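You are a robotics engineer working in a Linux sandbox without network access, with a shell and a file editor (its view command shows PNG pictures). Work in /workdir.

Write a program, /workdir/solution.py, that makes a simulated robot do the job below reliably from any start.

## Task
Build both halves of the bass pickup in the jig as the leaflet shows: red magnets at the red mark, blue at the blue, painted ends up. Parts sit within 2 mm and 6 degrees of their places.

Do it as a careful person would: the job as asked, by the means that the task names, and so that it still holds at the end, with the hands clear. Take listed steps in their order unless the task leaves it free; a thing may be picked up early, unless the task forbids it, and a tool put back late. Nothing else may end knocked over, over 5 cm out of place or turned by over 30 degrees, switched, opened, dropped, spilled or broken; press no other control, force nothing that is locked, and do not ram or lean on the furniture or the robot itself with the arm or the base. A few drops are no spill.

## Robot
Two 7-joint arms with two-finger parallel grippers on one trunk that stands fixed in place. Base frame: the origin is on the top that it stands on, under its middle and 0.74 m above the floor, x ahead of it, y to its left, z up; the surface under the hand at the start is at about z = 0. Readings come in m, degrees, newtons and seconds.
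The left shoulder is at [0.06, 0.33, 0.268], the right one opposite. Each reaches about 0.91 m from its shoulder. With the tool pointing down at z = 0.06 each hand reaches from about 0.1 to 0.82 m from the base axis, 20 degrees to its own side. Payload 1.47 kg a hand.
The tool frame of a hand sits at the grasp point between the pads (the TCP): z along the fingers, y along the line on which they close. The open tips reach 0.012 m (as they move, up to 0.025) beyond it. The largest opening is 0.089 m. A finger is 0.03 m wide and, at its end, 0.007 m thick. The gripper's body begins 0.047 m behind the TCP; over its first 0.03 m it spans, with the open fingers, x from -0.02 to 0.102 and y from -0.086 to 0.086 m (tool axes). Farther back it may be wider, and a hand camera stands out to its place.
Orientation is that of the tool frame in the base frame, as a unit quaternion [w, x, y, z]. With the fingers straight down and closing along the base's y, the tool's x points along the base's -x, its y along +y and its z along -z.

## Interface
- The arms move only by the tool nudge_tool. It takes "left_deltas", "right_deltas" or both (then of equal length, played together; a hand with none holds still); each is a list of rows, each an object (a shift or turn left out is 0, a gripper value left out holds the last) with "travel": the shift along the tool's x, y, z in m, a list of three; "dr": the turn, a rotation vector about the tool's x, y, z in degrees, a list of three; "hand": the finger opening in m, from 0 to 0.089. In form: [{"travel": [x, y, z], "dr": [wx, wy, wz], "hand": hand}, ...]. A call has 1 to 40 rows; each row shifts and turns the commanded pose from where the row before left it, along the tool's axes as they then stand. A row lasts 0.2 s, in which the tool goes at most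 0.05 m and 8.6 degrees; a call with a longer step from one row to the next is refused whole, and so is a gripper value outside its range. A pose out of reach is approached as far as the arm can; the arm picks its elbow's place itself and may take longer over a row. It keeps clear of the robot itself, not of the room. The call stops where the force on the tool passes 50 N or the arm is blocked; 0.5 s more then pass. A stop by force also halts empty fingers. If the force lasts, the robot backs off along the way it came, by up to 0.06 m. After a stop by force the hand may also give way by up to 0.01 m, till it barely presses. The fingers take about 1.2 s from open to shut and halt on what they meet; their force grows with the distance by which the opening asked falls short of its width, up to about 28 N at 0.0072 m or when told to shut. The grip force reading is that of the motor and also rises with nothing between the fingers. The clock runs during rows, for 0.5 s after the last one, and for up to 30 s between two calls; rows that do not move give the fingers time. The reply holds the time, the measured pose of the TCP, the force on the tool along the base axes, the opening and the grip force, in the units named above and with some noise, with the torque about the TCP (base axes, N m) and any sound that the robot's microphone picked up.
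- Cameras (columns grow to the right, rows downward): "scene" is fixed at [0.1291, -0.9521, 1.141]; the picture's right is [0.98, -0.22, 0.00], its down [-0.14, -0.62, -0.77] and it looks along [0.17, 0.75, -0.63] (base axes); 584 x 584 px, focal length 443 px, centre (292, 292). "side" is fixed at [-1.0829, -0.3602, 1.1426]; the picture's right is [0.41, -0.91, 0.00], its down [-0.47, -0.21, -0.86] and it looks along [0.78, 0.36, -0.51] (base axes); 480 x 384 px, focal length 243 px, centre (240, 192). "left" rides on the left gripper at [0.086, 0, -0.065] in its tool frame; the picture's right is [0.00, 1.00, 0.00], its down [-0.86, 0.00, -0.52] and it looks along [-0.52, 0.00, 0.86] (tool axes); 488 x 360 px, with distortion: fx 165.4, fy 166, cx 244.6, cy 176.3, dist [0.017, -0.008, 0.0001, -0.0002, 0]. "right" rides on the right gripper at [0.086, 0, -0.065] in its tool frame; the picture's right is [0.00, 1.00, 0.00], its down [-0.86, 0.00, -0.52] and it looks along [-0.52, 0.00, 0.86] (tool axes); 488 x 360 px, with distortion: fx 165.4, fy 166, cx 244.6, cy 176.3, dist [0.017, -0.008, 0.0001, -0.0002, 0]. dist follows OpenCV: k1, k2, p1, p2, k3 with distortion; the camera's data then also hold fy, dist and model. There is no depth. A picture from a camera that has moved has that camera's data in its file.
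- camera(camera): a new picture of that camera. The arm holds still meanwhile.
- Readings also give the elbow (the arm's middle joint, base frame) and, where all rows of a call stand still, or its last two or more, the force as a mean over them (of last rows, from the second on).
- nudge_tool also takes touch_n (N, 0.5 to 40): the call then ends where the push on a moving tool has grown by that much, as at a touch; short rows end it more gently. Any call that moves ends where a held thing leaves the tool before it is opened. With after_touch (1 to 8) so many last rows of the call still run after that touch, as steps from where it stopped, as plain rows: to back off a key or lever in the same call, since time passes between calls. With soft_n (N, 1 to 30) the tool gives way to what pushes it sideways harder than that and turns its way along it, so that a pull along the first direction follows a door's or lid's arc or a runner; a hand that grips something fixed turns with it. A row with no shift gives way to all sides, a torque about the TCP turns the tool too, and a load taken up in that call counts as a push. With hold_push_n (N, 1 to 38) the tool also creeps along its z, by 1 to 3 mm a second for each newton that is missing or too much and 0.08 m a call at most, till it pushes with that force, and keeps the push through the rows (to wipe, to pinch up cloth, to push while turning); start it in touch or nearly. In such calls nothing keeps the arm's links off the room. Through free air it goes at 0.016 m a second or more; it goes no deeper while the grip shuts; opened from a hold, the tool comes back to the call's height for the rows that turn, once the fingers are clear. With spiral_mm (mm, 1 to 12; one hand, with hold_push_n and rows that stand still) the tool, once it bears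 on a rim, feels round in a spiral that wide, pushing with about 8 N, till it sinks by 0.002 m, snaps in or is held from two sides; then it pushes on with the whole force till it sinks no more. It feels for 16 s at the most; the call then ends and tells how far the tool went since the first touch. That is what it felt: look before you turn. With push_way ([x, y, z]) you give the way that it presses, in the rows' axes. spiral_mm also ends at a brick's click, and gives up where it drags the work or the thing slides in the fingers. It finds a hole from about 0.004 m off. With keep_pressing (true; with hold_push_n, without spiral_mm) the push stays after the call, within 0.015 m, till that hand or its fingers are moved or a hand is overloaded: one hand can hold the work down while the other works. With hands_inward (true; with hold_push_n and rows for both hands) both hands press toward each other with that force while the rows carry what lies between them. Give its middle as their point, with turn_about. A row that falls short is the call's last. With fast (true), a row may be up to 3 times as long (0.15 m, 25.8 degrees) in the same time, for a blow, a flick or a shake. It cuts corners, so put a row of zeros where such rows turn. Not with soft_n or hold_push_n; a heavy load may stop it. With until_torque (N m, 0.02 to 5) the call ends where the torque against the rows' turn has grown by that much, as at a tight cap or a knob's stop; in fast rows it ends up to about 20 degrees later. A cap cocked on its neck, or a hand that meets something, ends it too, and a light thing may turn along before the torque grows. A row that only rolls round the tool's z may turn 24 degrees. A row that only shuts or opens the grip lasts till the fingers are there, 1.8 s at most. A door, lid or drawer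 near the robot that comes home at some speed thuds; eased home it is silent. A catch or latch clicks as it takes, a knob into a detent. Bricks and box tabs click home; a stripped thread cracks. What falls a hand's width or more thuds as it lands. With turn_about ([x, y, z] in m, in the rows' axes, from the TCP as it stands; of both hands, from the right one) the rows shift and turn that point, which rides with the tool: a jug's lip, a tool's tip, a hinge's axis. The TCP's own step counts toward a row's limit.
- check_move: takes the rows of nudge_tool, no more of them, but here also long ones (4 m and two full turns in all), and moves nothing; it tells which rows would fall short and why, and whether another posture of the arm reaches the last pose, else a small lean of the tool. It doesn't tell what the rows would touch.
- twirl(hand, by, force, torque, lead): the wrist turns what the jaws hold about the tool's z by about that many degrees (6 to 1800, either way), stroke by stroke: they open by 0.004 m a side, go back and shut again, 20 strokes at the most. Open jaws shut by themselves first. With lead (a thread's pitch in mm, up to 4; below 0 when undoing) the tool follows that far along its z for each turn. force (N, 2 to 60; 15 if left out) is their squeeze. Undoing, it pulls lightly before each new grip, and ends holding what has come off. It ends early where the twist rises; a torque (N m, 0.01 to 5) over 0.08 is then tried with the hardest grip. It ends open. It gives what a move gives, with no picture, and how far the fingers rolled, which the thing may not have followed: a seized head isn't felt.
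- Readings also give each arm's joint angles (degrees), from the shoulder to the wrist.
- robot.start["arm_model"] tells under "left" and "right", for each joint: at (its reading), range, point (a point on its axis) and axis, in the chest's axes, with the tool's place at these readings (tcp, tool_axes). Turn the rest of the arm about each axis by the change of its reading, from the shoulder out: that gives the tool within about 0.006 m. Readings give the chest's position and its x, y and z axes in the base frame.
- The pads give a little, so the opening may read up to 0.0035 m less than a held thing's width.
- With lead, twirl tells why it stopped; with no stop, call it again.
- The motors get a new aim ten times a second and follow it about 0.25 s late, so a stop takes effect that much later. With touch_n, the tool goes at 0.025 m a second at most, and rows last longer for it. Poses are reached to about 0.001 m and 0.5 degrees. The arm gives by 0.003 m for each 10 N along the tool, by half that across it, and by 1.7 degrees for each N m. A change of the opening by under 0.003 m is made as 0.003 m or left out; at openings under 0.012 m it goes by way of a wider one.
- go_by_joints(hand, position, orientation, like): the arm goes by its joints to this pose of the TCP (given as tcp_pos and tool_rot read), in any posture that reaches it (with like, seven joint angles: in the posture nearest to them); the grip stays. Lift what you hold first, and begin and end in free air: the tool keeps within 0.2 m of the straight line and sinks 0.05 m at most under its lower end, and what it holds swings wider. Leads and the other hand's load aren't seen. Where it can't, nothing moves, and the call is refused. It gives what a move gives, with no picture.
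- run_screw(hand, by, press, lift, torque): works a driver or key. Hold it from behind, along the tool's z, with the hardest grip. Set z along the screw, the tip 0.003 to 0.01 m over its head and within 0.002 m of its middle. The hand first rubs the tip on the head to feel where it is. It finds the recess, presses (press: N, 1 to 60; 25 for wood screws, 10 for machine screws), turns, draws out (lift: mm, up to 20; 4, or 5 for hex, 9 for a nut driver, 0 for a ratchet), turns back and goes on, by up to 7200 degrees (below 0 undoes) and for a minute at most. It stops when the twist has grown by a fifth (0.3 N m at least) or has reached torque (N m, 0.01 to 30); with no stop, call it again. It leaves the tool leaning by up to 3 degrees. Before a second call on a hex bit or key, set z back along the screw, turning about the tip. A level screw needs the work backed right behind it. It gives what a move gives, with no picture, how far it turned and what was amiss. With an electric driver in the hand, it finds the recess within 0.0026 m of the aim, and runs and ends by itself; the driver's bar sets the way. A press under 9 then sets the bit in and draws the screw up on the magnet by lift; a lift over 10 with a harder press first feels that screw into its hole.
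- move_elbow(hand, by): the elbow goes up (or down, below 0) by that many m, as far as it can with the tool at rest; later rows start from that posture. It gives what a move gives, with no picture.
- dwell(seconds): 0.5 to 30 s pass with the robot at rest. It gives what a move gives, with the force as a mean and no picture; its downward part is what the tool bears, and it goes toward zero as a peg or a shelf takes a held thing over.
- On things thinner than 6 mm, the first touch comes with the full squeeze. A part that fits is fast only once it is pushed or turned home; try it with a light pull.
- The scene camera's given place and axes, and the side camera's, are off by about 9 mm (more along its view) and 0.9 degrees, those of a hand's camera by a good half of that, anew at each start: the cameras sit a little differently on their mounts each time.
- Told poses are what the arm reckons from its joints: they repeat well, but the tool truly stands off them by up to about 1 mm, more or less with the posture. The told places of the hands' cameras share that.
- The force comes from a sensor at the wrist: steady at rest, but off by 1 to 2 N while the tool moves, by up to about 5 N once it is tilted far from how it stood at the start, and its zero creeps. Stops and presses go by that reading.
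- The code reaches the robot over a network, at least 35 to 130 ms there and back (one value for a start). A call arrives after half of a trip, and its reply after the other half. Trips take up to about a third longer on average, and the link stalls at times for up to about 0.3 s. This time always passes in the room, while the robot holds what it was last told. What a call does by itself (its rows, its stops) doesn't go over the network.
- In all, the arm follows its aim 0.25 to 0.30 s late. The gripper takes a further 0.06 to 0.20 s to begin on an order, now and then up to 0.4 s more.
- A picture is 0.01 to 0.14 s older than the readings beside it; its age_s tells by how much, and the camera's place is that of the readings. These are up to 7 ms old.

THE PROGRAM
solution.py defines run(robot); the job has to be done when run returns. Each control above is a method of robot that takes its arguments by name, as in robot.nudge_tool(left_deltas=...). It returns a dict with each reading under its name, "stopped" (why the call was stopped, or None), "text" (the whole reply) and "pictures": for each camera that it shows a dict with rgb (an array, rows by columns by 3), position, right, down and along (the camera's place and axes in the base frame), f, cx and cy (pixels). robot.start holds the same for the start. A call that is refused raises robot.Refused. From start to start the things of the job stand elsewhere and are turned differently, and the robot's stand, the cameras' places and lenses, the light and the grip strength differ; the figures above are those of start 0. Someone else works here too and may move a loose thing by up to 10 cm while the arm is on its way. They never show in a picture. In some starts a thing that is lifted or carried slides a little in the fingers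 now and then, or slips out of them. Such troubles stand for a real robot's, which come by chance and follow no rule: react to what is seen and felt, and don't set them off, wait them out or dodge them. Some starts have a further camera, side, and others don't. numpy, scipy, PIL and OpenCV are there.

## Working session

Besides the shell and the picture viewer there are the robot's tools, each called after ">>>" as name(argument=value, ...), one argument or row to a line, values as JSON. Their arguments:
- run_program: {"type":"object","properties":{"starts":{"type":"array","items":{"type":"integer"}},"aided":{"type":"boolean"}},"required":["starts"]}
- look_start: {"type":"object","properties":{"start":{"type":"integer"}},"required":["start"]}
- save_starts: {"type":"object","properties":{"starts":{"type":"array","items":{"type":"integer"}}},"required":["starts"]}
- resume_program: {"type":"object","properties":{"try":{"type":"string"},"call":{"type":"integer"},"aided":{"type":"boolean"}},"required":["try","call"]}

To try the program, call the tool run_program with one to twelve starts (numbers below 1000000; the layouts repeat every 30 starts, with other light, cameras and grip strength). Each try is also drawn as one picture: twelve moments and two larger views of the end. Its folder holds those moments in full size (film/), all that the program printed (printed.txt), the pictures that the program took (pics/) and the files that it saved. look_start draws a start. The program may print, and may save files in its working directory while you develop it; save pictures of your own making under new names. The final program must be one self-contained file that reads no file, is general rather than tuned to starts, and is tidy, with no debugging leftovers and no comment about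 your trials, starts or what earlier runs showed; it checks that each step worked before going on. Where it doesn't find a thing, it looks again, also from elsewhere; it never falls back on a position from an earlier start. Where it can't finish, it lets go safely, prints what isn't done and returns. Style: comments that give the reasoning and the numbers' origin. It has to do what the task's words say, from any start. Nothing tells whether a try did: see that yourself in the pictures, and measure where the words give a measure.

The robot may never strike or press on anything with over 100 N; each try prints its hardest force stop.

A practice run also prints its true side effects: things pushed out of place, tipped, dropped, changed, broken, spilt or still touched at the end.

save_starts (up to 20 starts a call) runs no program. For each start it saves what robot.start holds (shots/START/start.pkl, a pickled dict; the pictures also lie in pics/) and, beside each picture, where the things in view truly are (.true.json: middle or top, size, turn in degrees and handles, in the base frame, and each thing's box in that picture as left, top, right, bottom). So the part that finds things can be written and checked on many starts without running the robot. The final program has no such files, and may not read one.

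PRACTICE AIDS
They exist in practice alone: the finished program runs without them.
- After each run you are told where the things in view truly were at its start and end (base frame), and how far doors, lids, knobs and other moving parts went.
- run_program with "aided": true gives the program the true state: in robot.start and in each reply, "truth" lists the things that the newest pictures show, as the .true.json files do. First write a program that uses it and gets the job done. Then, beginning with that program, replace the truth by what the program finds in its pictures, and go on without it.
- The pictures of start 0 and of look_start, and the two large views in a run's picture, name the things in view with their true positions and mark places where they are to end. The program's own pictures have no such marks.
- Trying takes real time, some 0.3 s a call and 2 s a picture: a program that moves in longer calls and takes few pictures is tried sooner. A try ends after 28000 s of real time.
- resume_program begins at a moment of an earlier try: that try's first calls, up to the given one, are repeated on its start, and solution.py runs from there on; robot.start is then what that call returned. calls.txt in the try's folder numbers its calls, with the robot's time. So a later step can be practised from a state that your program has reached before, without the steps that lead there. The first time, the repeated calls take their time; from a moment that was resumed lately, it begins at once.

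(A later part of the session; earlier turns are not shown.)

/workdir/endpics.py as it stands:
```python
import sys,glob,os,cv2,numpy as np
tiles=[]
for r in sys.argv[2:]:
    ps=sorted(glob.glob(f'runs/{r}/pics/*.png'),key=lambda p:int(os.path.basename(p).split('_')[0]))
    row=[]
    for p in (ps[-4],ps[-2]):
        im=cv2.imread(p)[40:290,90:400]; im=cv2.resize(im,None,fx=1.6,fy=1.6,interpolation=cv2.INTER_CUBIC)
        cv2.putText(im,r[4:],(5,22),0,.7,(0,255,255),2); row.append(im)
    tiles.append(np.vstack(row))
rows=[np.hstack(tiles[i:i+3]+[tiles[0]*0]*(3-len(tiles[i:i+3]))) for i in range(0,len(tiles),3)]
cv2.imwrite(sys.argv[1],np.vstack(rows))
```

View /workdir/v/out.png

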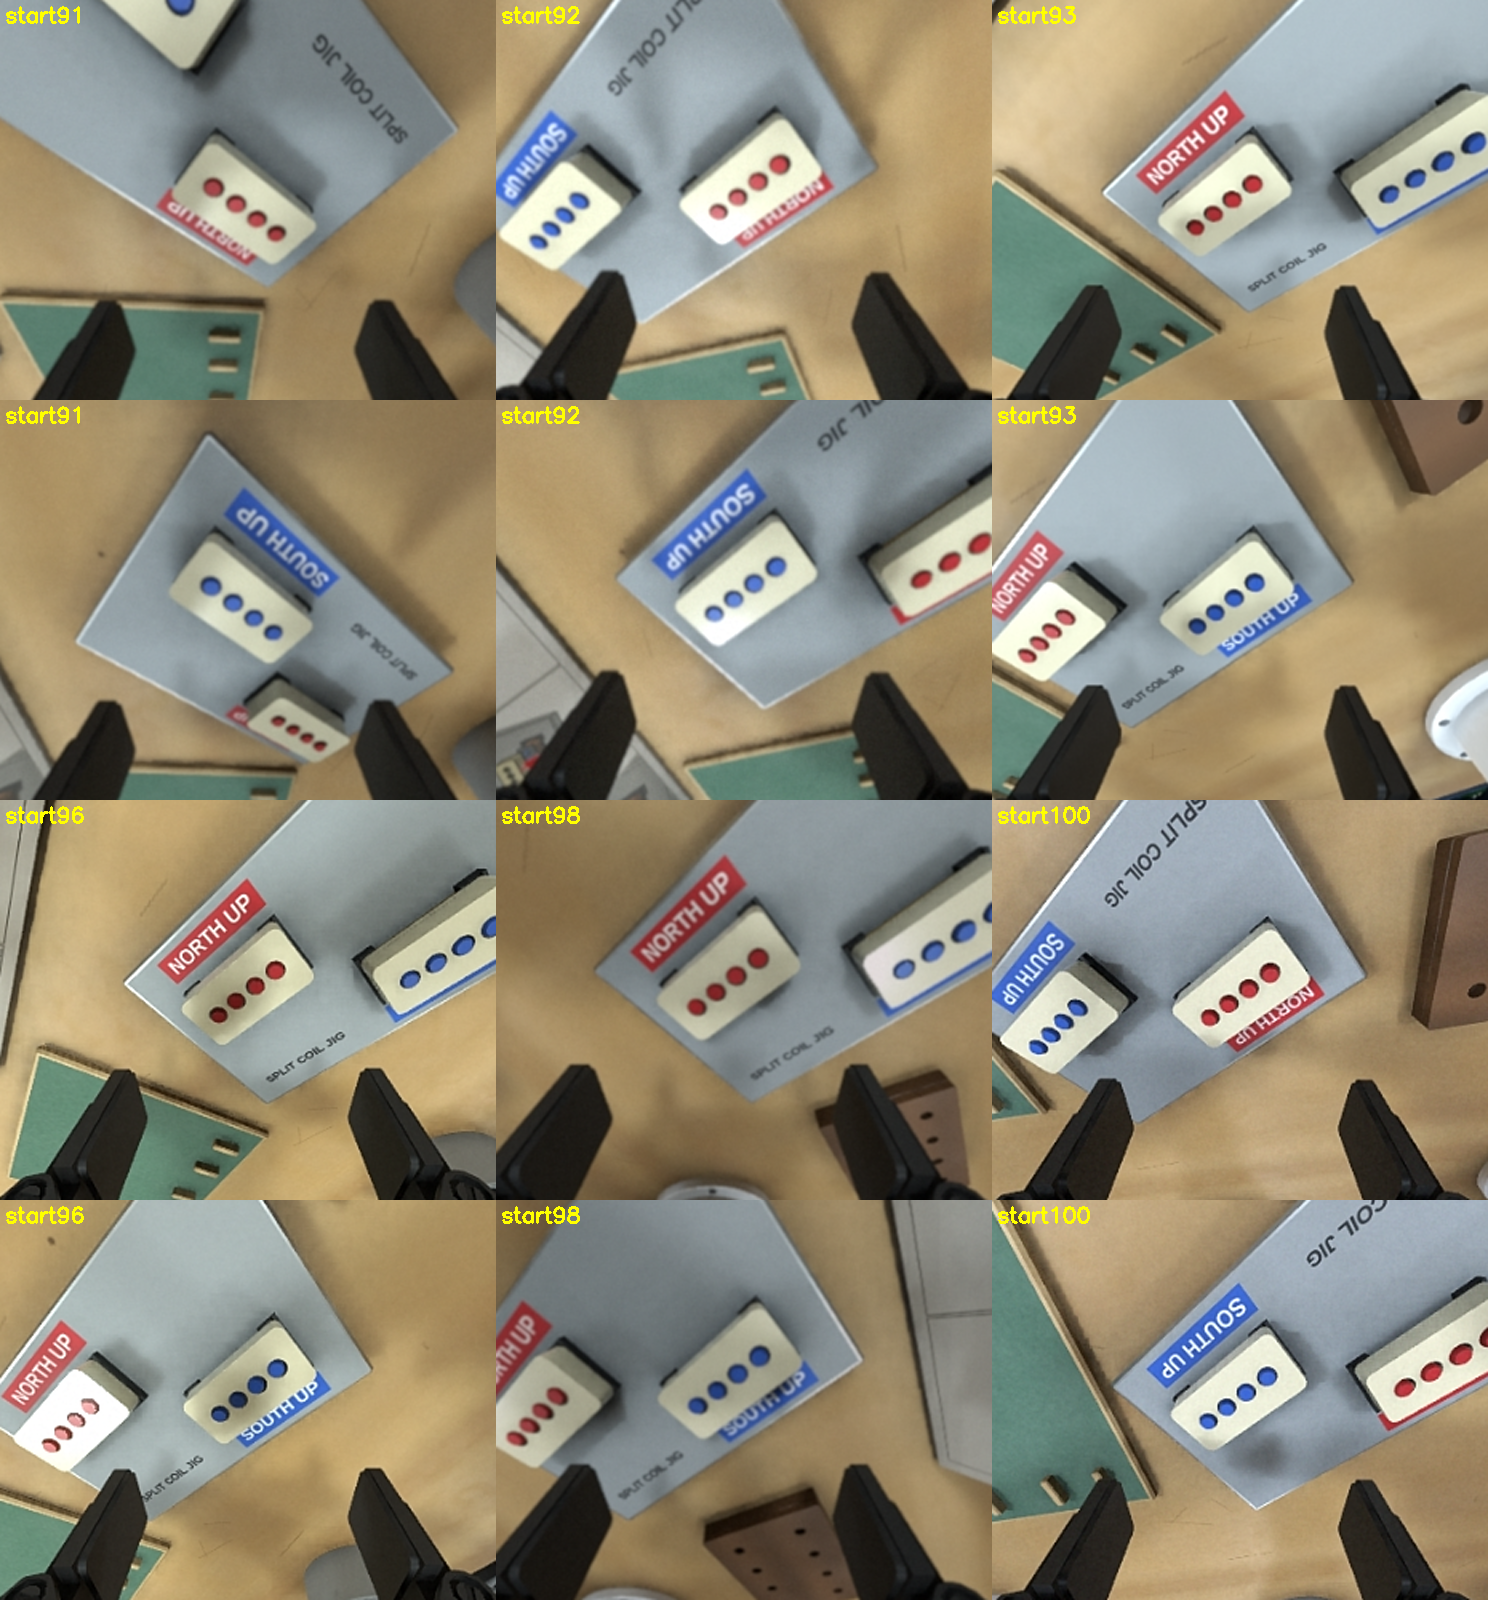

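>>> run_program(
  starts=[101,102,103,105,106,107],
)

```text
start 101: the program ran to its end; ended at 684 s after 679 calls; force stops 0; side effects: none; picture: runs/062_start101/film.png
truly, at the start (base frame, m): pickup jig middle [0.239, -0.091, 0.012], turned 73.0 degrees; brass base plate middle [0.209, 0.18, 0.017], turned -87.0 degrees; wound coil middle [0.274, 0.167, 0.016], turned 94.0 degrees; pickup cover middle [0.287, 0.284, 0.007], turned -119.0 degrees; north pole magnet middle [0.191, -0.297, 0.004], turned -61.0 degrees; north pole magnet middle [0.234, -0.284, 0.022], turned -90.0 degrees; north pole magnet middle [0.286, -0.316, 0.022], turned -90.0 degrees; north pole magnet middle [0.263, -0.376, 0.01], turned 99.0 degrees; brass base plate middle [0.209, 0.09, 0.017], turned -92.0 degrees; wound coil middle [0.273, 0.09, 0.016], turned -85.0 degrees; pickup cover middle [0.376, 0.165, 0.014], turned 24.0 degrees; south pole magnet middle [0.308, -0.222, 0.01], turned 178.0 degrees; south pole magnet middle [0.316, -0.284, 0.01], turned -14.0 degrees; south pole magnet middle [0.234, -0.316, 0.022], turned -90.0 degrees; south pole magnet middle [0.234, -0.348, 0.022], turned -90.0 degrees; pickup leaflet middle [0.498, -0.091, 0.133], turned -91.0 degrees
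truly, at the end (base frame, m): pickup jig middle [0.239, -0.091, 0.012], turned 73.0 degrees; brass base plate middle [0.272, -0.059, 0.019], turned 73.0 degrees; wound coil middle [0.206, -0.123, 0.028], turned 73.0 degrees; pickup cover middle [0.205, -0.123, 0.031], turned -107.0 degrees; north pole magnet middle [0.211, -0.106, 0.03], turned 32.0 degrees; north pole magnet middle [0.201, -0.14, 0.03], turned -77.0 degrees; north pole magnet middle [0.204, -0.129, 0.03], turned -107.0 degrees; north pole magnet middle [0.208, -0.117, 0.03], turned 99.0 degrees; brass base plate middle [0.207, -0.123, 0.019], turned -107.0 degrees; wound coil middle [0.272, -0.059, 0.028], turned -107.0 degrees; pickup cover middle [0.272, -0.059, 0.031], turned 73.0 degrees; south pole magnet middle [0.267, -0.077, 0.03], turned 179.0 degrees; south pole magnet middle [0.274, -0.054, 0.03], turned 58.0 degrees; south pole magnet middle [0.27, -0.065, 0.03], turned -65.0 degrees; south pole magnet middle [0.277, -0.042, 0.03], turned -61.0 degrees
a part has slipped out of the right hand; looking again
Both halves are built.

start 102: the program ran to its end; ended at 824 s after 747 calls; force stops 0; side effects: none; picture: runs/062_start102/film.png
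truly, at the start (base frame, m): pickup jig middle [0.205, -0.088, 0.012], turned 145.0 degrees; brass base plate middle [0.209, 0.18, 0.017], turned -87.0 degrees; wound coil middle [0.241, 0.275, 0.008], turned -2.0 degrees; pickup cover middle [0.334, 0.272, 0.007], turned 141.0 degrees; north pole magnet middle [0.233, -0.255, 0.022], turned -85.0 degrees; north pole magnet middle [0.213, -0.23, 0.01], turned -55.0 degrees; north pole magnet middle [0.291, -0.314, 0.022], turned -85.0 degrees; north pole magnet middle [0.331, -0.305, 0.004], turned 134.0 degrees; brass base plate middle [0.209, 0.09, 0.017], turned -92.0 degrees; wound coil middle [0.273, 0.09, 0.016], turned -85.0 degrees; pickup cover middle [0.337, 0.09, 0.015], turned -96.0 degrees; south pole magnet middle [0.296, -0.207, 0.004], turned -156.0 degrees; south pole magnet middle [0.288, -0.282, 0.022], turned -85.0 degrees; south pole magnet middle [0.199, -0.357, 0.004], turned -84.0 degrees; south pole magnet middle [0.242, -0.351, 0.022], turned -85.0 degrees; pickup leaflet middle [0.498, -0.051, 0.133], turned -85.0 degrees
truly, at the end (base frame, m): pickup jig middle [0.205, -0.088, 0.012], turned 145.0 degrees; brass base plate middle [0.185, -0.047, 0.019], turned -35.0 degrees; wound coil middle [0.225, -0.129, 0.028], turned -35.0 degrees; pickup cover middle [0.224, -0.129, 0.031], turned 145.0 degrees; north pole magnet middle [0.23, -0.132, 0.03], turned 3.0 degrees; north pole magnet middle [0.22, -0.126, 0.03], turned -7.0 degrees; north pole magnet middle [0.24, -0.139, 0.03], turned -94.0 degrees; north pole magnet middle [0.21, -0.119, 0.03], turned 163.0 degrees; brass base plate middle [0.225, -0.129, 0.019], turned -35.0 degrees; wound coil middle [0.184, -0.047, 0.028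], turned -35.0 degrees; pickup cover middle [0.184, -0.048, 0.031], turned -35.0 degrees; south pole magnet middle [0.18, -0.044, 0.03], turned 10.0 degrees; south pole magnet middle [0.199, -0.058, 0.03], turned -95.0 degrees; south pole magnet middle [0.17, -0.037, 0.03], turned -170.0 degrees; south pole magnet middle [0.19, -0.051, 0.03], turned -170.0 degrees
a blue magnet is not where it was; looking again
Both halves are built.

start 103: the program ran to its end; ended at 568 s after 535 calls; force stops 0; side effects: none; picture: runs/062_start103/film.png
truly, at the start (base frame, m): pickup jig middle [0.315, -0.064, 0.012], turned -91.0 degrees; brass base plate middle [0.259, 0.23, 0.017], turned -87.0 degrees; wound coil middle [0.315, 0.261, 0.016], turned -101.0 degrees; pickup cover middle [0.369, 0.342, 0.007], turned -92.0 degrees; north pole magnet middle [0.284, -0.202, 0.022], turned -90.0 degrees; north pole magnet middle [0.284, -0.234, 0.022], turned -90.0 degrees; north pole magnet middle [0.366, -0.323, 0.01], turned -84.0 degrees; north pole magnet middle [0.366, -0.266, 0.01], turned -177.0 degrees; brass base plate middle [0.259, 0.14, 0.017], turned -92.0 degrees; wound coil middle [0.323, 0.14, 0.016], turned -85.0 degrees; pickup cover middle [0.387, 0.14, 0.015], turned -96.0 degrees; south pole magnet middle [0.336, -0.202, 0.022], turned -90.0 degrees; south pole magnet middle [0.336, -0.234, 0.022], turned -90.0 degrees; south pole magnet middle [0.284, -0.266, 0.022], turned -90.0 degrees; south pole magnet middle [0.284, -0.298, 0.022], turned -90.0 degrees; pickup leaflet middle [0.533, -0.078, 0.133], turned -91.0 degrees
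truly, at the end (base frame, m): pickup jig middle [0.315, -0.064, 0.012], turned -91.0 degrees; wound coil middle [0.338, -0.024, 0.028], turned -91.0 degrees; pickup cover middle [0.338, -0.024, 0.031], turned -91.0 degrees; north pole magnet middle [0.338, -0.006, 0.03], turned -33.0 degrees; north pole magnet middle [0.338, -0.018, 0.03], turned -31.0 degrees; north pole magnet middle [0.338, -0.03, 0.03], turned -138.0 degrees; north pole magnet middle [0.338, -0.042, 0.03], turned -79.0 degrees; brass base plate middle [0.338, -0.025, 0.019], turned -91.0 degrees; wound coil middle [0.293, -0.103, 0.028], turned -91.0 degrees; pickup cover middle [0.292, -0.103, 0.031], turned -91.0 degrees; south pole magnet middle [0.292, -0.097, 0.03], turned -91.0 degrees; south pole magnet middle [0.292, -0.109, 0.03], turned -91.0 degrees; south pole magnet middle [0.293, -0.085, 0.03], turned -92.0 degrees; south pole magnet middle [0.292, -0.121, 0.03], turned -88.0 degrees
Both halves are built.

start 105: the program ran to its end; ended at 645 s after 605 calls; force stops 0; side effects: none; picture: runs/062_start105/film.png
truly, at the start (base frame, m): pickup jig middle [0.31, -0.04, 0.012], turned -90.0 degrees; brass base plate middle [0.259, 0.23, 0.017], turned -87.0 degrees; wound coil middle [0.325, 0.209, 0.016], turned 28.0 degrees; pickup cover middle [0.344, 0.294, 0.012], turned -50.0 degrees; north pole magnet middle [0.264, -0.16, 0.004], turned -147.0 degrees; north pole magnet middle [0.284, -0.234, 0.022], turned -90.0 degrees; north pole magnet middle [0.336, -0.266, 0.022], turned -90.0 degrees; north pole magnet middle [0.336, -0.298, 0.022], turned -90.0 degrees; brass base plate middle [0.259, 0.14, 0.017], turned -92.0 degrees; wound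 coil middle [0.328, 0.098, 0.016], turned 99.0 degrees; pickup cover middle [0.387, 0.14, 0.015], turned -96.0 degrees; south pole magnet middle [0.336, -0.202, 0.022], turned -90.0 degrees; south pole magnet middle [0.364, -0.241, 0.01], turned -20.0 degrees; south pole magnet middle [0.284, -0.266, 0.022], turned -90.0 degrees; south pole magnet middle [0.284, -0.33, 0.01], turned 117.0 degrees; pickup leaflet middle [0.554, -0.056, 0.133], turned -94.0 degrees
truly, at the end (base frame, m): pickup jig middle [0.31, -0.04, 0.012], turned -90.0 degrees; brass base plate middle [0.288, -0.08, 0.019], turned -90.0 degrees; wound coil middle [0.332, 0.0, 0.028], turned 90.0 degrees; pickup cover middle [0.332, 0.001, 0.031], turned -90.0 degrees; north pole magnet middle [0.332, -0.018, 0.03], turned 102.0 degrees; north pole magnet middle [0.332, -0.005, 0.03], turned -105.0 degrees; brass base plate middle [0.332, 0.0, 0.019], turned -90.0 degrees; wound coil middle [0.288, -0.08, 0.028], turned 90.0 degrees; pickup cover middle [0.287, -0.08, 0.031], turned -90.0 degrees; south pole magnet middle [0.288, -0.062, 0.03], turned -90.0 degrees; south pole magnet middle [0.288, -0.098, 0.03], turned 89.0 degrees; south pole magnet middle [0.288, -0.074, 0.03], turned -91.0 degrees; south pole magnet middle [0.288, -0.086, 0.03], turned 111.0 degrees
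Both halves are built.

start 106: the program ran to its end; ended at 753 s after 730 calls; force stops 3, the hardest at 50 N; side effects: none; picture: runs/062_start106/film.png
truly, at the start (base frame, m): pickup jig middle [0.26, 0.01, 0.012], turned -90.0 degrees; brass base plate middle [0.209, 0.28, 0.017], turned -87.0 degrees; wound coil middle [0.21, 0.392, 0.008], turned -67.0 degrees; pickup cover middle [0.337, 0.28, 0.015], turned -88.0 degrees; north pole magnet middle [0.27, -0.275, 0.01], turned -81.0 degrees; north pole magnet middle [0.318, -0.258, 0.01], turned 117.0 degrees; brass base plate middle [0.209, 0.19, 0.017], turned -92.0 degrees; wound coil middle [0.273, 0.19, 0.016], turned -85.0 degrees; pickup cover middle [0.337, 0.19, 0.015], turned -96.0 degrees; south pole magnet middle [0.286, -0.152, 0.022], turned -90.0 degrees; south pole magnet middle [0.286, -0.184, 0.022], turned -90.0 degrees; pickup leaflet middle [0.505, -0.031, 0.133], turned -90.0 degrees; magnet stand middle [0.26, -0.2, 0.009], turned -90.0 degrees; coil board middle [0.275, 0.235, 0.008], turned -90.0 degrees; screw carton middle [0.635, 0.355, 0.02], turned -96.0 degrees; power plug middle [0.417, 0.466, 0.009], turned -90.0 degrees
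truly, at the end (base frame, m): pickup jig middle [0.26, 0.01, 0.012], turned -90.0 degrees; brass base plate middle [0.238, -0.03, 0.019], turned -90.0 degrees; pickup cover middle [0.282, 0.049, 0.031], turned -90.0 degrees; north pole magnet middle [0.281, 0.032, 0.03], turned -74.0 degrees; north pole magnet middle [0.282, 0.068, 0.03], turned 21.0 degrees; north pole magnet middle [0.282, 0.044, 0.03], turned -74.0 degrees; north pole magnet middle [0.282, 0.056, 0.03], turned 13.0 degrees; brass base plate middle [0.282, 0.05, 0.019], turned -90.0 degrees; wound coil middle [0.282, 0.05, 0.028], turned -90.0 degrees; pickup cover middle [0.238, -0.029, 0.031], turned -90.0 degrees; south pole magnet middle [0.238, -0.012, 0.03], turned -91.0 degrees; south pole magnet middle [0.238, -0.024, 0.03], turned -89.0 degrees; south pole magnet middle [0.238, -0.047, 0.03], turned 103.0 degrees; south pole magnet middle [0.238, -0.035, 0.03], turned -145.0 degrees
truly, parts that move: brown shipping carton back bottom flap turns from 90 (shut) to 0 (open) degrees: 0 at the start, 0 to 0 on the way, 0 at the end
the fingers did not get hold of a blue magnet; looking again
Both halves are built.

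start 107: the program ran to its end; ended at 828 s after 809 calls; force stops 0; side effects: none; picture: runs/062_start107/film.png
truly, at the start (base frame, m): pickup jig middle [0.215, -0.084, 0.012], turned 141.0 degrees; brass base plate middle [0.209, 0.18, 0.017], turned -87.0 degrees; wound coil middle [0.34, 0.18, 0.016], turned -65.0 degrees; pickup cover middle [0.262, 0.292, 0.007], turned -43.0 degrees; north pole magnet middle [0.207, -0.269, 0.01], turned 116.0 degrees; north pole magnet middle [0.234, -0.284, 0.022], turned -90.0 degrees; north pole magnet middle [0.286, -0.316, 0.022], turned -90.0 degrees; north pole magnet middle [0.286, -0.348, 0.022], turned -90.0 degrees; brass base plate middle [0.209, 0.09, 0.017], turned -92.0 degrees; wound coil middle [0.273, 0.09, 0.016], turned -85.0 degrees; pickup cover middle [0.337, 0.09, 0.015], turned -96.0 degrees; south pole magnet middle [0.297, -0.226, 0.01], turned -45.0 degrees; south pole magnet middle [0.329, -0.326, 0.004], turned 95.0 degrees; pickup leaflet middle [0.49, -0.035, 0.133], turned -93.0 degrees; masking tape roll middle [0.63, -0.48, 0.01], turned -90.0 degrees; coil board middle [0.275, 0.135, 0.008], turned -90.0 degrees
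truly, at the end (base frame, m): pickup jig middle [0.215, -0.084, 0.012], turned 141.0 degrees; wound coil middle [0.198, -0.042, 0.028], turned -39.0 degrees; pickup cover middle [0.199, -0.041, 0.031], turned -39.0 degrees; north pole magnet middle [0.218, -0.115, 0.03], turned 66.0 degrees; north pole magnet middle [0.246, -0.137, 0.03], turned -9.0 degrees; north pole magnet middle [0.237, -0.13, 0.03], turned -70.0 degrees; north pole magnet middle [0.228, -0.122, 0.03], turned -25.0 degrees; brass base plate middle [0.232, -0.126, 0.019], turned -39.0 degrees; wound coil middle [0.232, -0.126, 0.028], turned -39.0 degrees; pickup cover middle [0.232, -0.126, 0.031], turned -39.0 degrees; south pole magnet middle [0.203, -0.046, 0.03], turned 5.0 degrees; south pole magnet middle [0.184, -0.03, 0.03], turned -142.0 degrees; south pole magnet middle [0.194, -0.038, 0.03], turned 148.0 degrees; south pole magnet middle [0.212, -0.053, 0.03], turned -111.0 degrees
truly, parts that move: brown shipping carton back wall turns from 90 (shut) to 0 (open) degrees: 178 at the start, 178 to 178 on the way, 178 at the end; brown shipping carton left wall turns from 90 (shut) to 0 (open) degrees: 2 at the start, 2 to 2 on the way, 2 at the end; brown shipping carton back bottom flap turns from 90 (shut) to 0 (open) degrees: 0 at the start, 0 to 0 on the way, 0 at the end
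a part has slipped out of the right hand; looking again
a cover at the red mark does not seem to sit right; looking again
a cover is not where it was; looking again
Both halves are built.
```

```bash
cd /workdir; md5sum solution.py v/final_v4.py.txt runs/061_start91/solution.py runs/062_start107/solution.py; python3 endpics.py v/out.png 062_start101 062_start102 062_start103 062_start105 062_start106 062_start107; ls runs/062_start106; cat runs/062_start106/printed.txt; grep -vE 's (nudge_tool|camera|check_move|go_by_joints)$' runs/062_start106/calls.txt | head
```

```text
32a8a041fb72f7fcf54d8a8a26c428fe  solution.py
32a8a041fb72f7fcf54d8a8a26c428fe  v/final_v4.py.txt
32a8a041fb72f7fcf54d8a8a26c428fe  runs/061_start91/solution.py
32a8a041fb72f7fcf54d8a8a26c428fe  runs/062_start107/solution.py
calls.txt
film
film.png
pics
printed.txt
solution.py
the fingers did not get hold of a blue magnet; looking again
Both halves are built.
```

View /workdir/v/out.png

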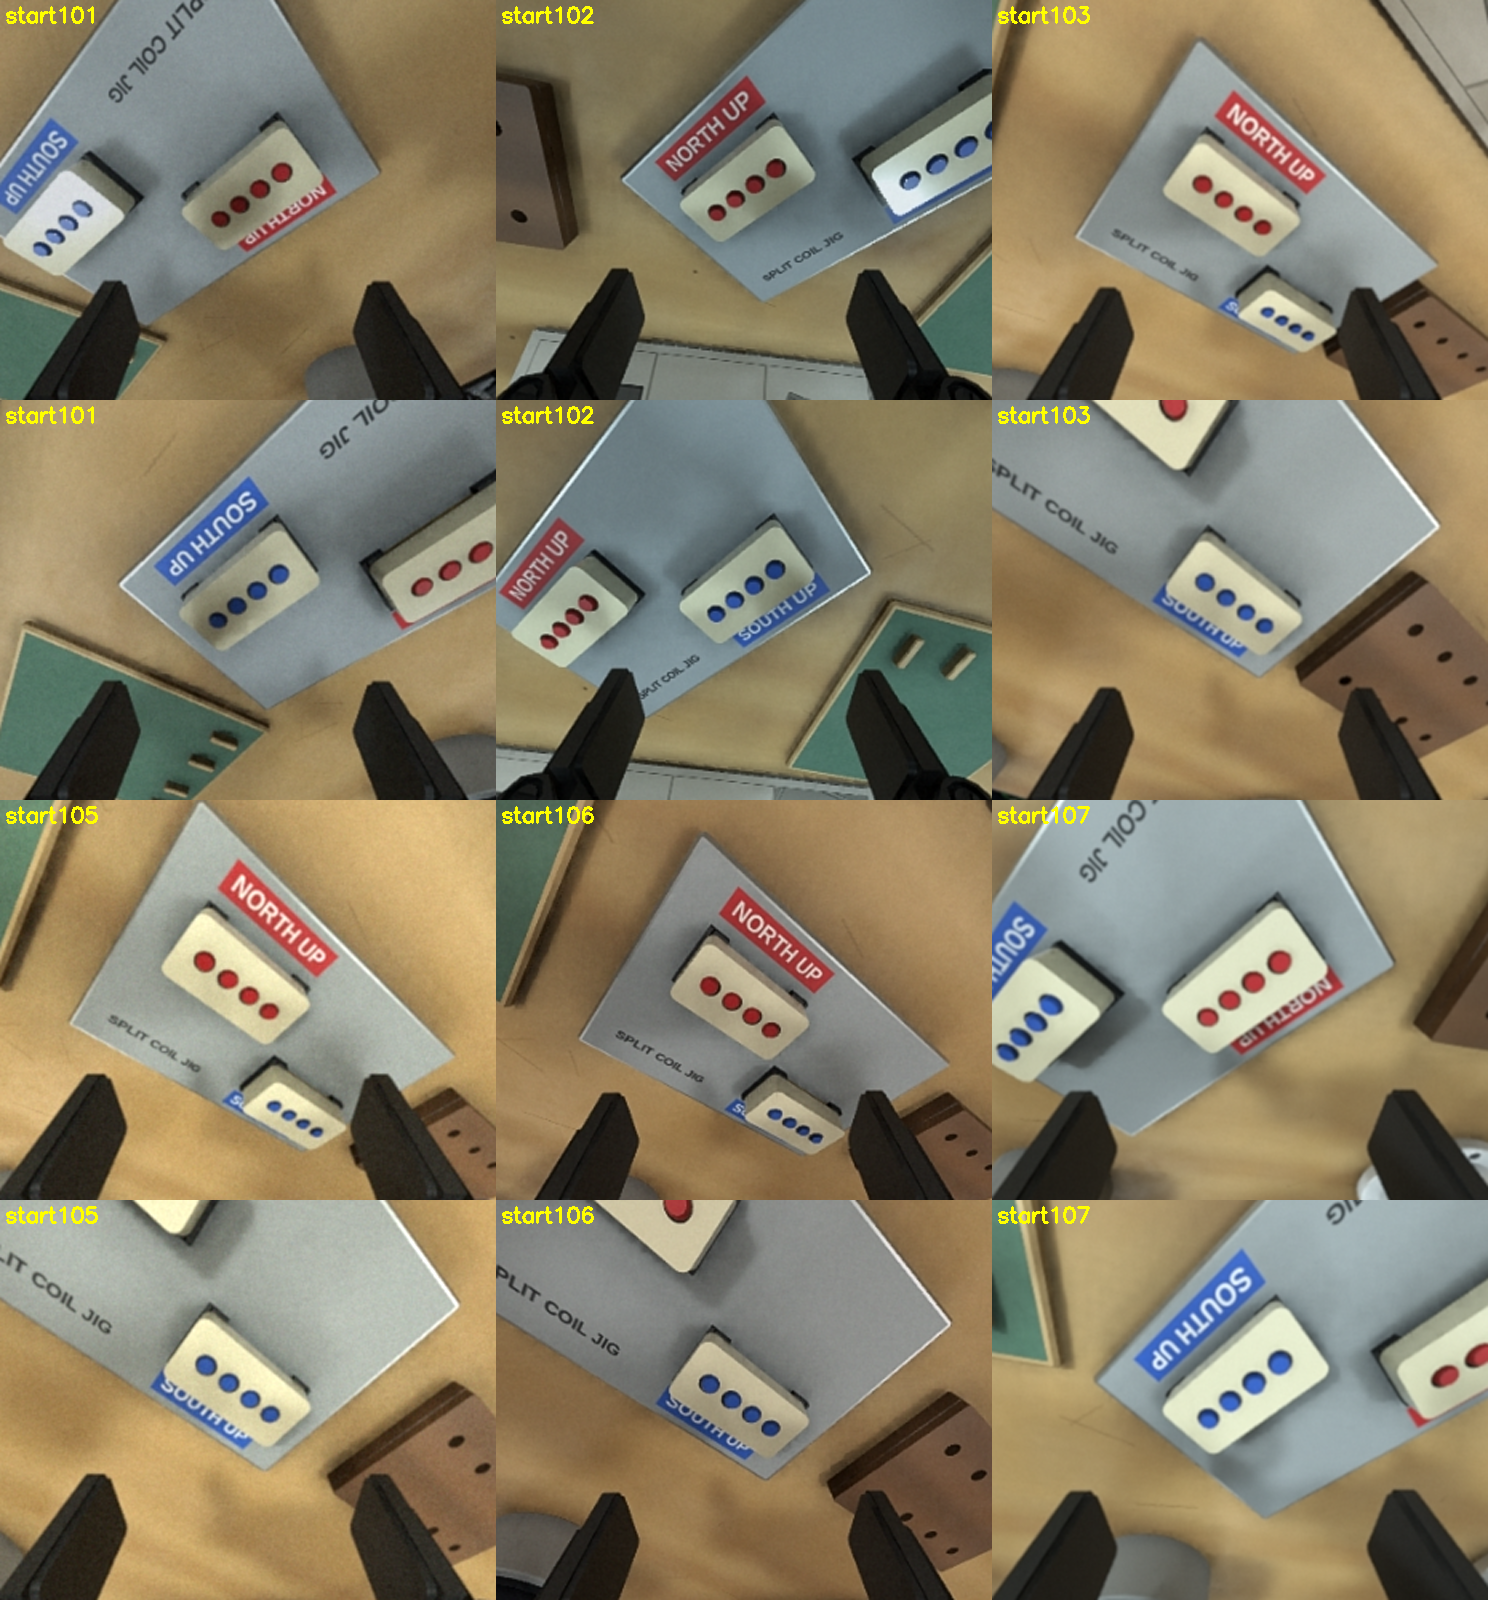

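```bash
cd /workdir; cat > t57.py <<'E'
import numpy as np
# true end positions (mm, degrees) as the run reports listed them: jig; flats (x,y,yaw); north; south
R={91:((221,-93,-36),[(240,-134,-37),(202,-52,-36),(241,-135,144),(202,-52,-36),(241,-134,-36),(201,-52,-36)],[(216,-63),(197,-49),(187,-41),(206,-56)],[(226,-124),(255,-145),(236,-131),(246,-138)]),
92:((260,-208,21),[(215,-202,21),(214,-202,-159),(306,-214,21),(306,-214,-159),(305,-214,21),(214,-201,21)],[(220,-199),(198,-208),(208,-204),(231,-195)],[(322,-208),(300,-217),(311,-212),(289,-221)]),
93:((310,-190,-90),[(332,-150,-90),(288,-230,90),(289,-230,-90),(288,-230,-90),(332,-150,-90),(333,-149,-90)],[(332,-131)],[]),
96:((241,-106,-109),[(207,-137,-108),(275,-75,-109),(207,-137,71),(275,-75,-108),(207,-137,-109),(275,-75,-109)],[(269,-92),(277,-69),(273,-81),(281,-58)],[(213,-120),(209,-131),(206,-142),(202,-154)]),
98:((257,-100,13),[(301,-113,-168),(301,-113,13),(301,-113,13),(213,-88,-167),(213,-88,-167),(213,-88,-167)],[(207,-89),(219,-86),(231,-84),(196,-91)],[(283,-117),(295,-115),(319,-109),(308,-112)]),
100:((316,-32,118),[(317,13,-62),(317,14,-62),(316,-78,118),(315,-78,-62),(316,-78,-62),(317,14,-61)],[(324,-94),(318,-83),(307,-62),(313,-72)],[(326,-2),(320,9),(314,19),(308,30)]),
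101:((239,-91,73),[(272,-59,73),(206,-123,73),(205,-123,-107),(207,-123,-107),(272,-59,-107),(272,-59,73)],[(211,-106),(201,-140),(204,-129),(208,-117)],[(267,-77),(274,-54),(270,-65),(277,-42)]),
102:((205,-88,145),[(185,-47,-35),(225,-129,-35),(224,-129,145),(225,-129,-35),(184,-47,-35),(184,-48,-35)],[(230,-132),(220,-126),(240,-139),(210,-119)],[(180,-44),(199,-58),(170,-37),(190,-51)]),
103:((315,-64,-91),[(338,-24,-91),(338,-24,-91),(338,-25,-91),(293,-103,-91),(292,-103,-91)],[(338,-6),(338,-18),(338,-30),(338,-42)],[(292,-97),(292,-109),(293,-85),(292,-121)]),
105:((310,-40,-90),[(288,-80,-90),(332,0,90),(332,1,-90),(332,0,-90),(288,-80,90),(287,-80,-90)],[(332,-18),(332,-5)],[(288,-62),(288,-98),(288,-74),(288,-86)]),
106:((260,10,-90),[(238,-30,-90),(282,49,-90),(282,50,-90),(282,50,-90),(238,-29,-90)],[(281,32),(282,68),(282,44),(282,56)],[(238,-12),(238,-24),(238,-47),(238,-35)]),
107:((215,-84,141),[(198,-42,-39),(199,-41,-39),(232,-126,-39),(232,-126,-39),(232,-126,-39)],[(218,-115),(246,-137),(237,-130),(228,-122)],[(203,-46),(184,-30),(194,-38),(212,-53)])}
for s,((x,y,a),F,N,S) in R.items():
    c,n=np.cos(np.radians(a)),np.sin(np.radians(a)); loc=lambda p:np.array([[c,n],[-n,c]])@(np.array(p[:2])-[x,y])
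    red=np.array([-40,22]); d=[min(np.linalg.norm(loc(p)-red),np.linalg.norm(loc(p)+red)) for p in F]
    d+=[min(np.linalg.norm(loc(p)-k*red-[h,0]) for h in(-18,-6,6,18)) for k,M in((1,N),(-1,S)) for p in M]
    print(s,'listed',len(d),'of 14; worst %.1f mm, %d deg'%(max(d),max(abs((p[2]-a+90)%180-90) for p in F)))
E
python3 t57.py; grep -iE 'stop|force' runs/062_start106/calls.txt | head
```

```text
91 listed 14 of 14; worst 0.9 mm, 1 deg
92 listed 14 of 14; worst 1.2 mm, 0 deg
93 listed 7 of 14; worst 1.4 mm, 0 deg
96 listed 14 of 14; worst 0.8 mm, 1 deg
98 listed 14 of 14; worst 1.5 mm, 1 deg
100 listed 14 of 14; worst 0.9 mm, 1 deg
101 listed 14 of 14; worst 1.3 mm, 0 deg
102 listed 14 of 14; worst 1.3 mm, 0 deg
103 listed 13 of 14; worst 0.9 mm, 0 deg
105 listed 12 of 14; worst 1.0 mm, 0 deg
106 listed 13 of 14; worst 1.0 mm, 0 deg
107 listed 13 of 14; worst 1.4 mm, 0 deg
```

View /workdir/runs/062_start106/film.png

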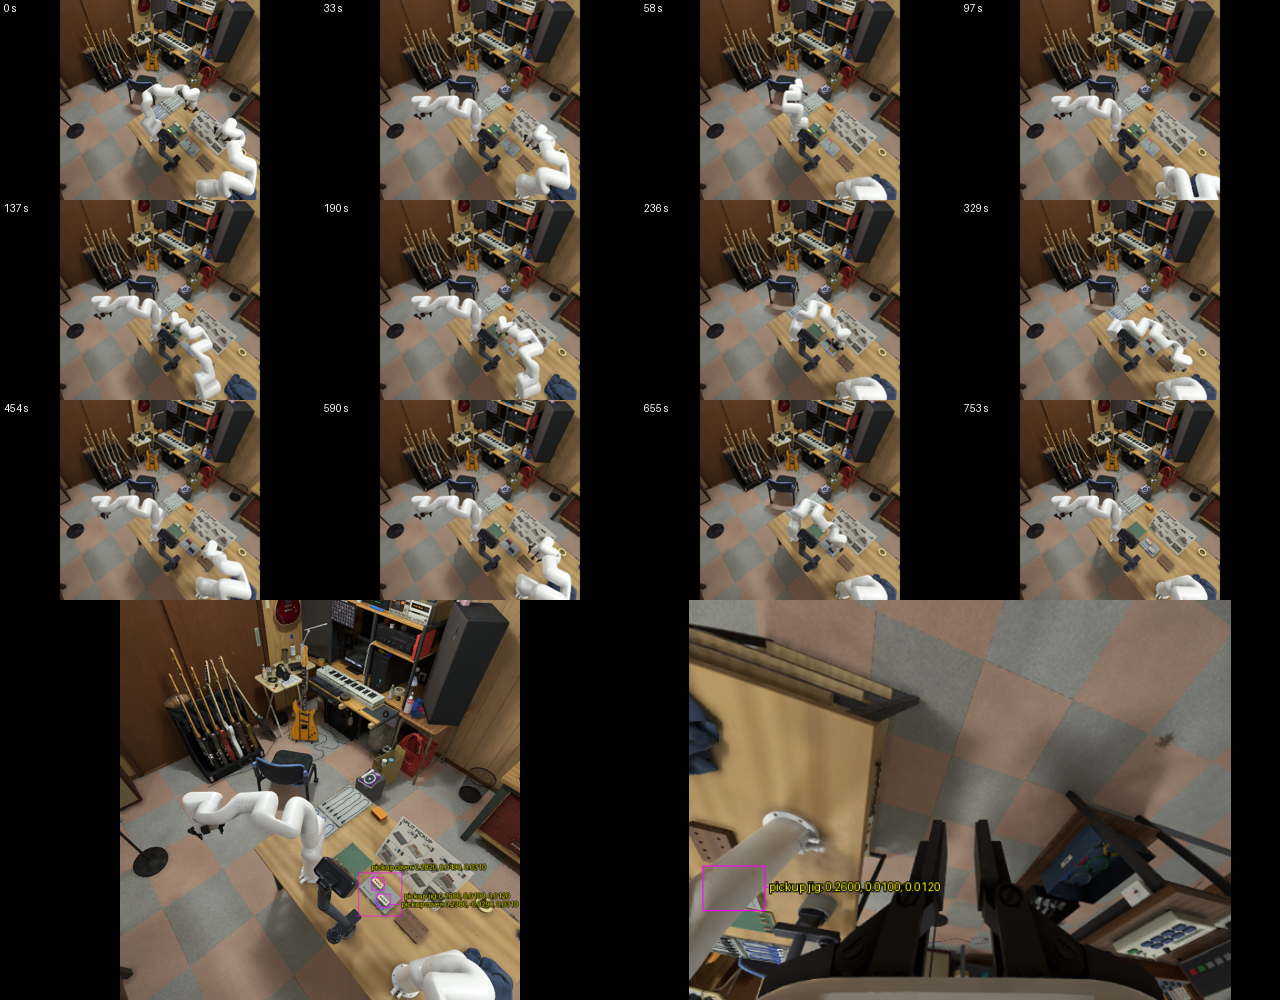

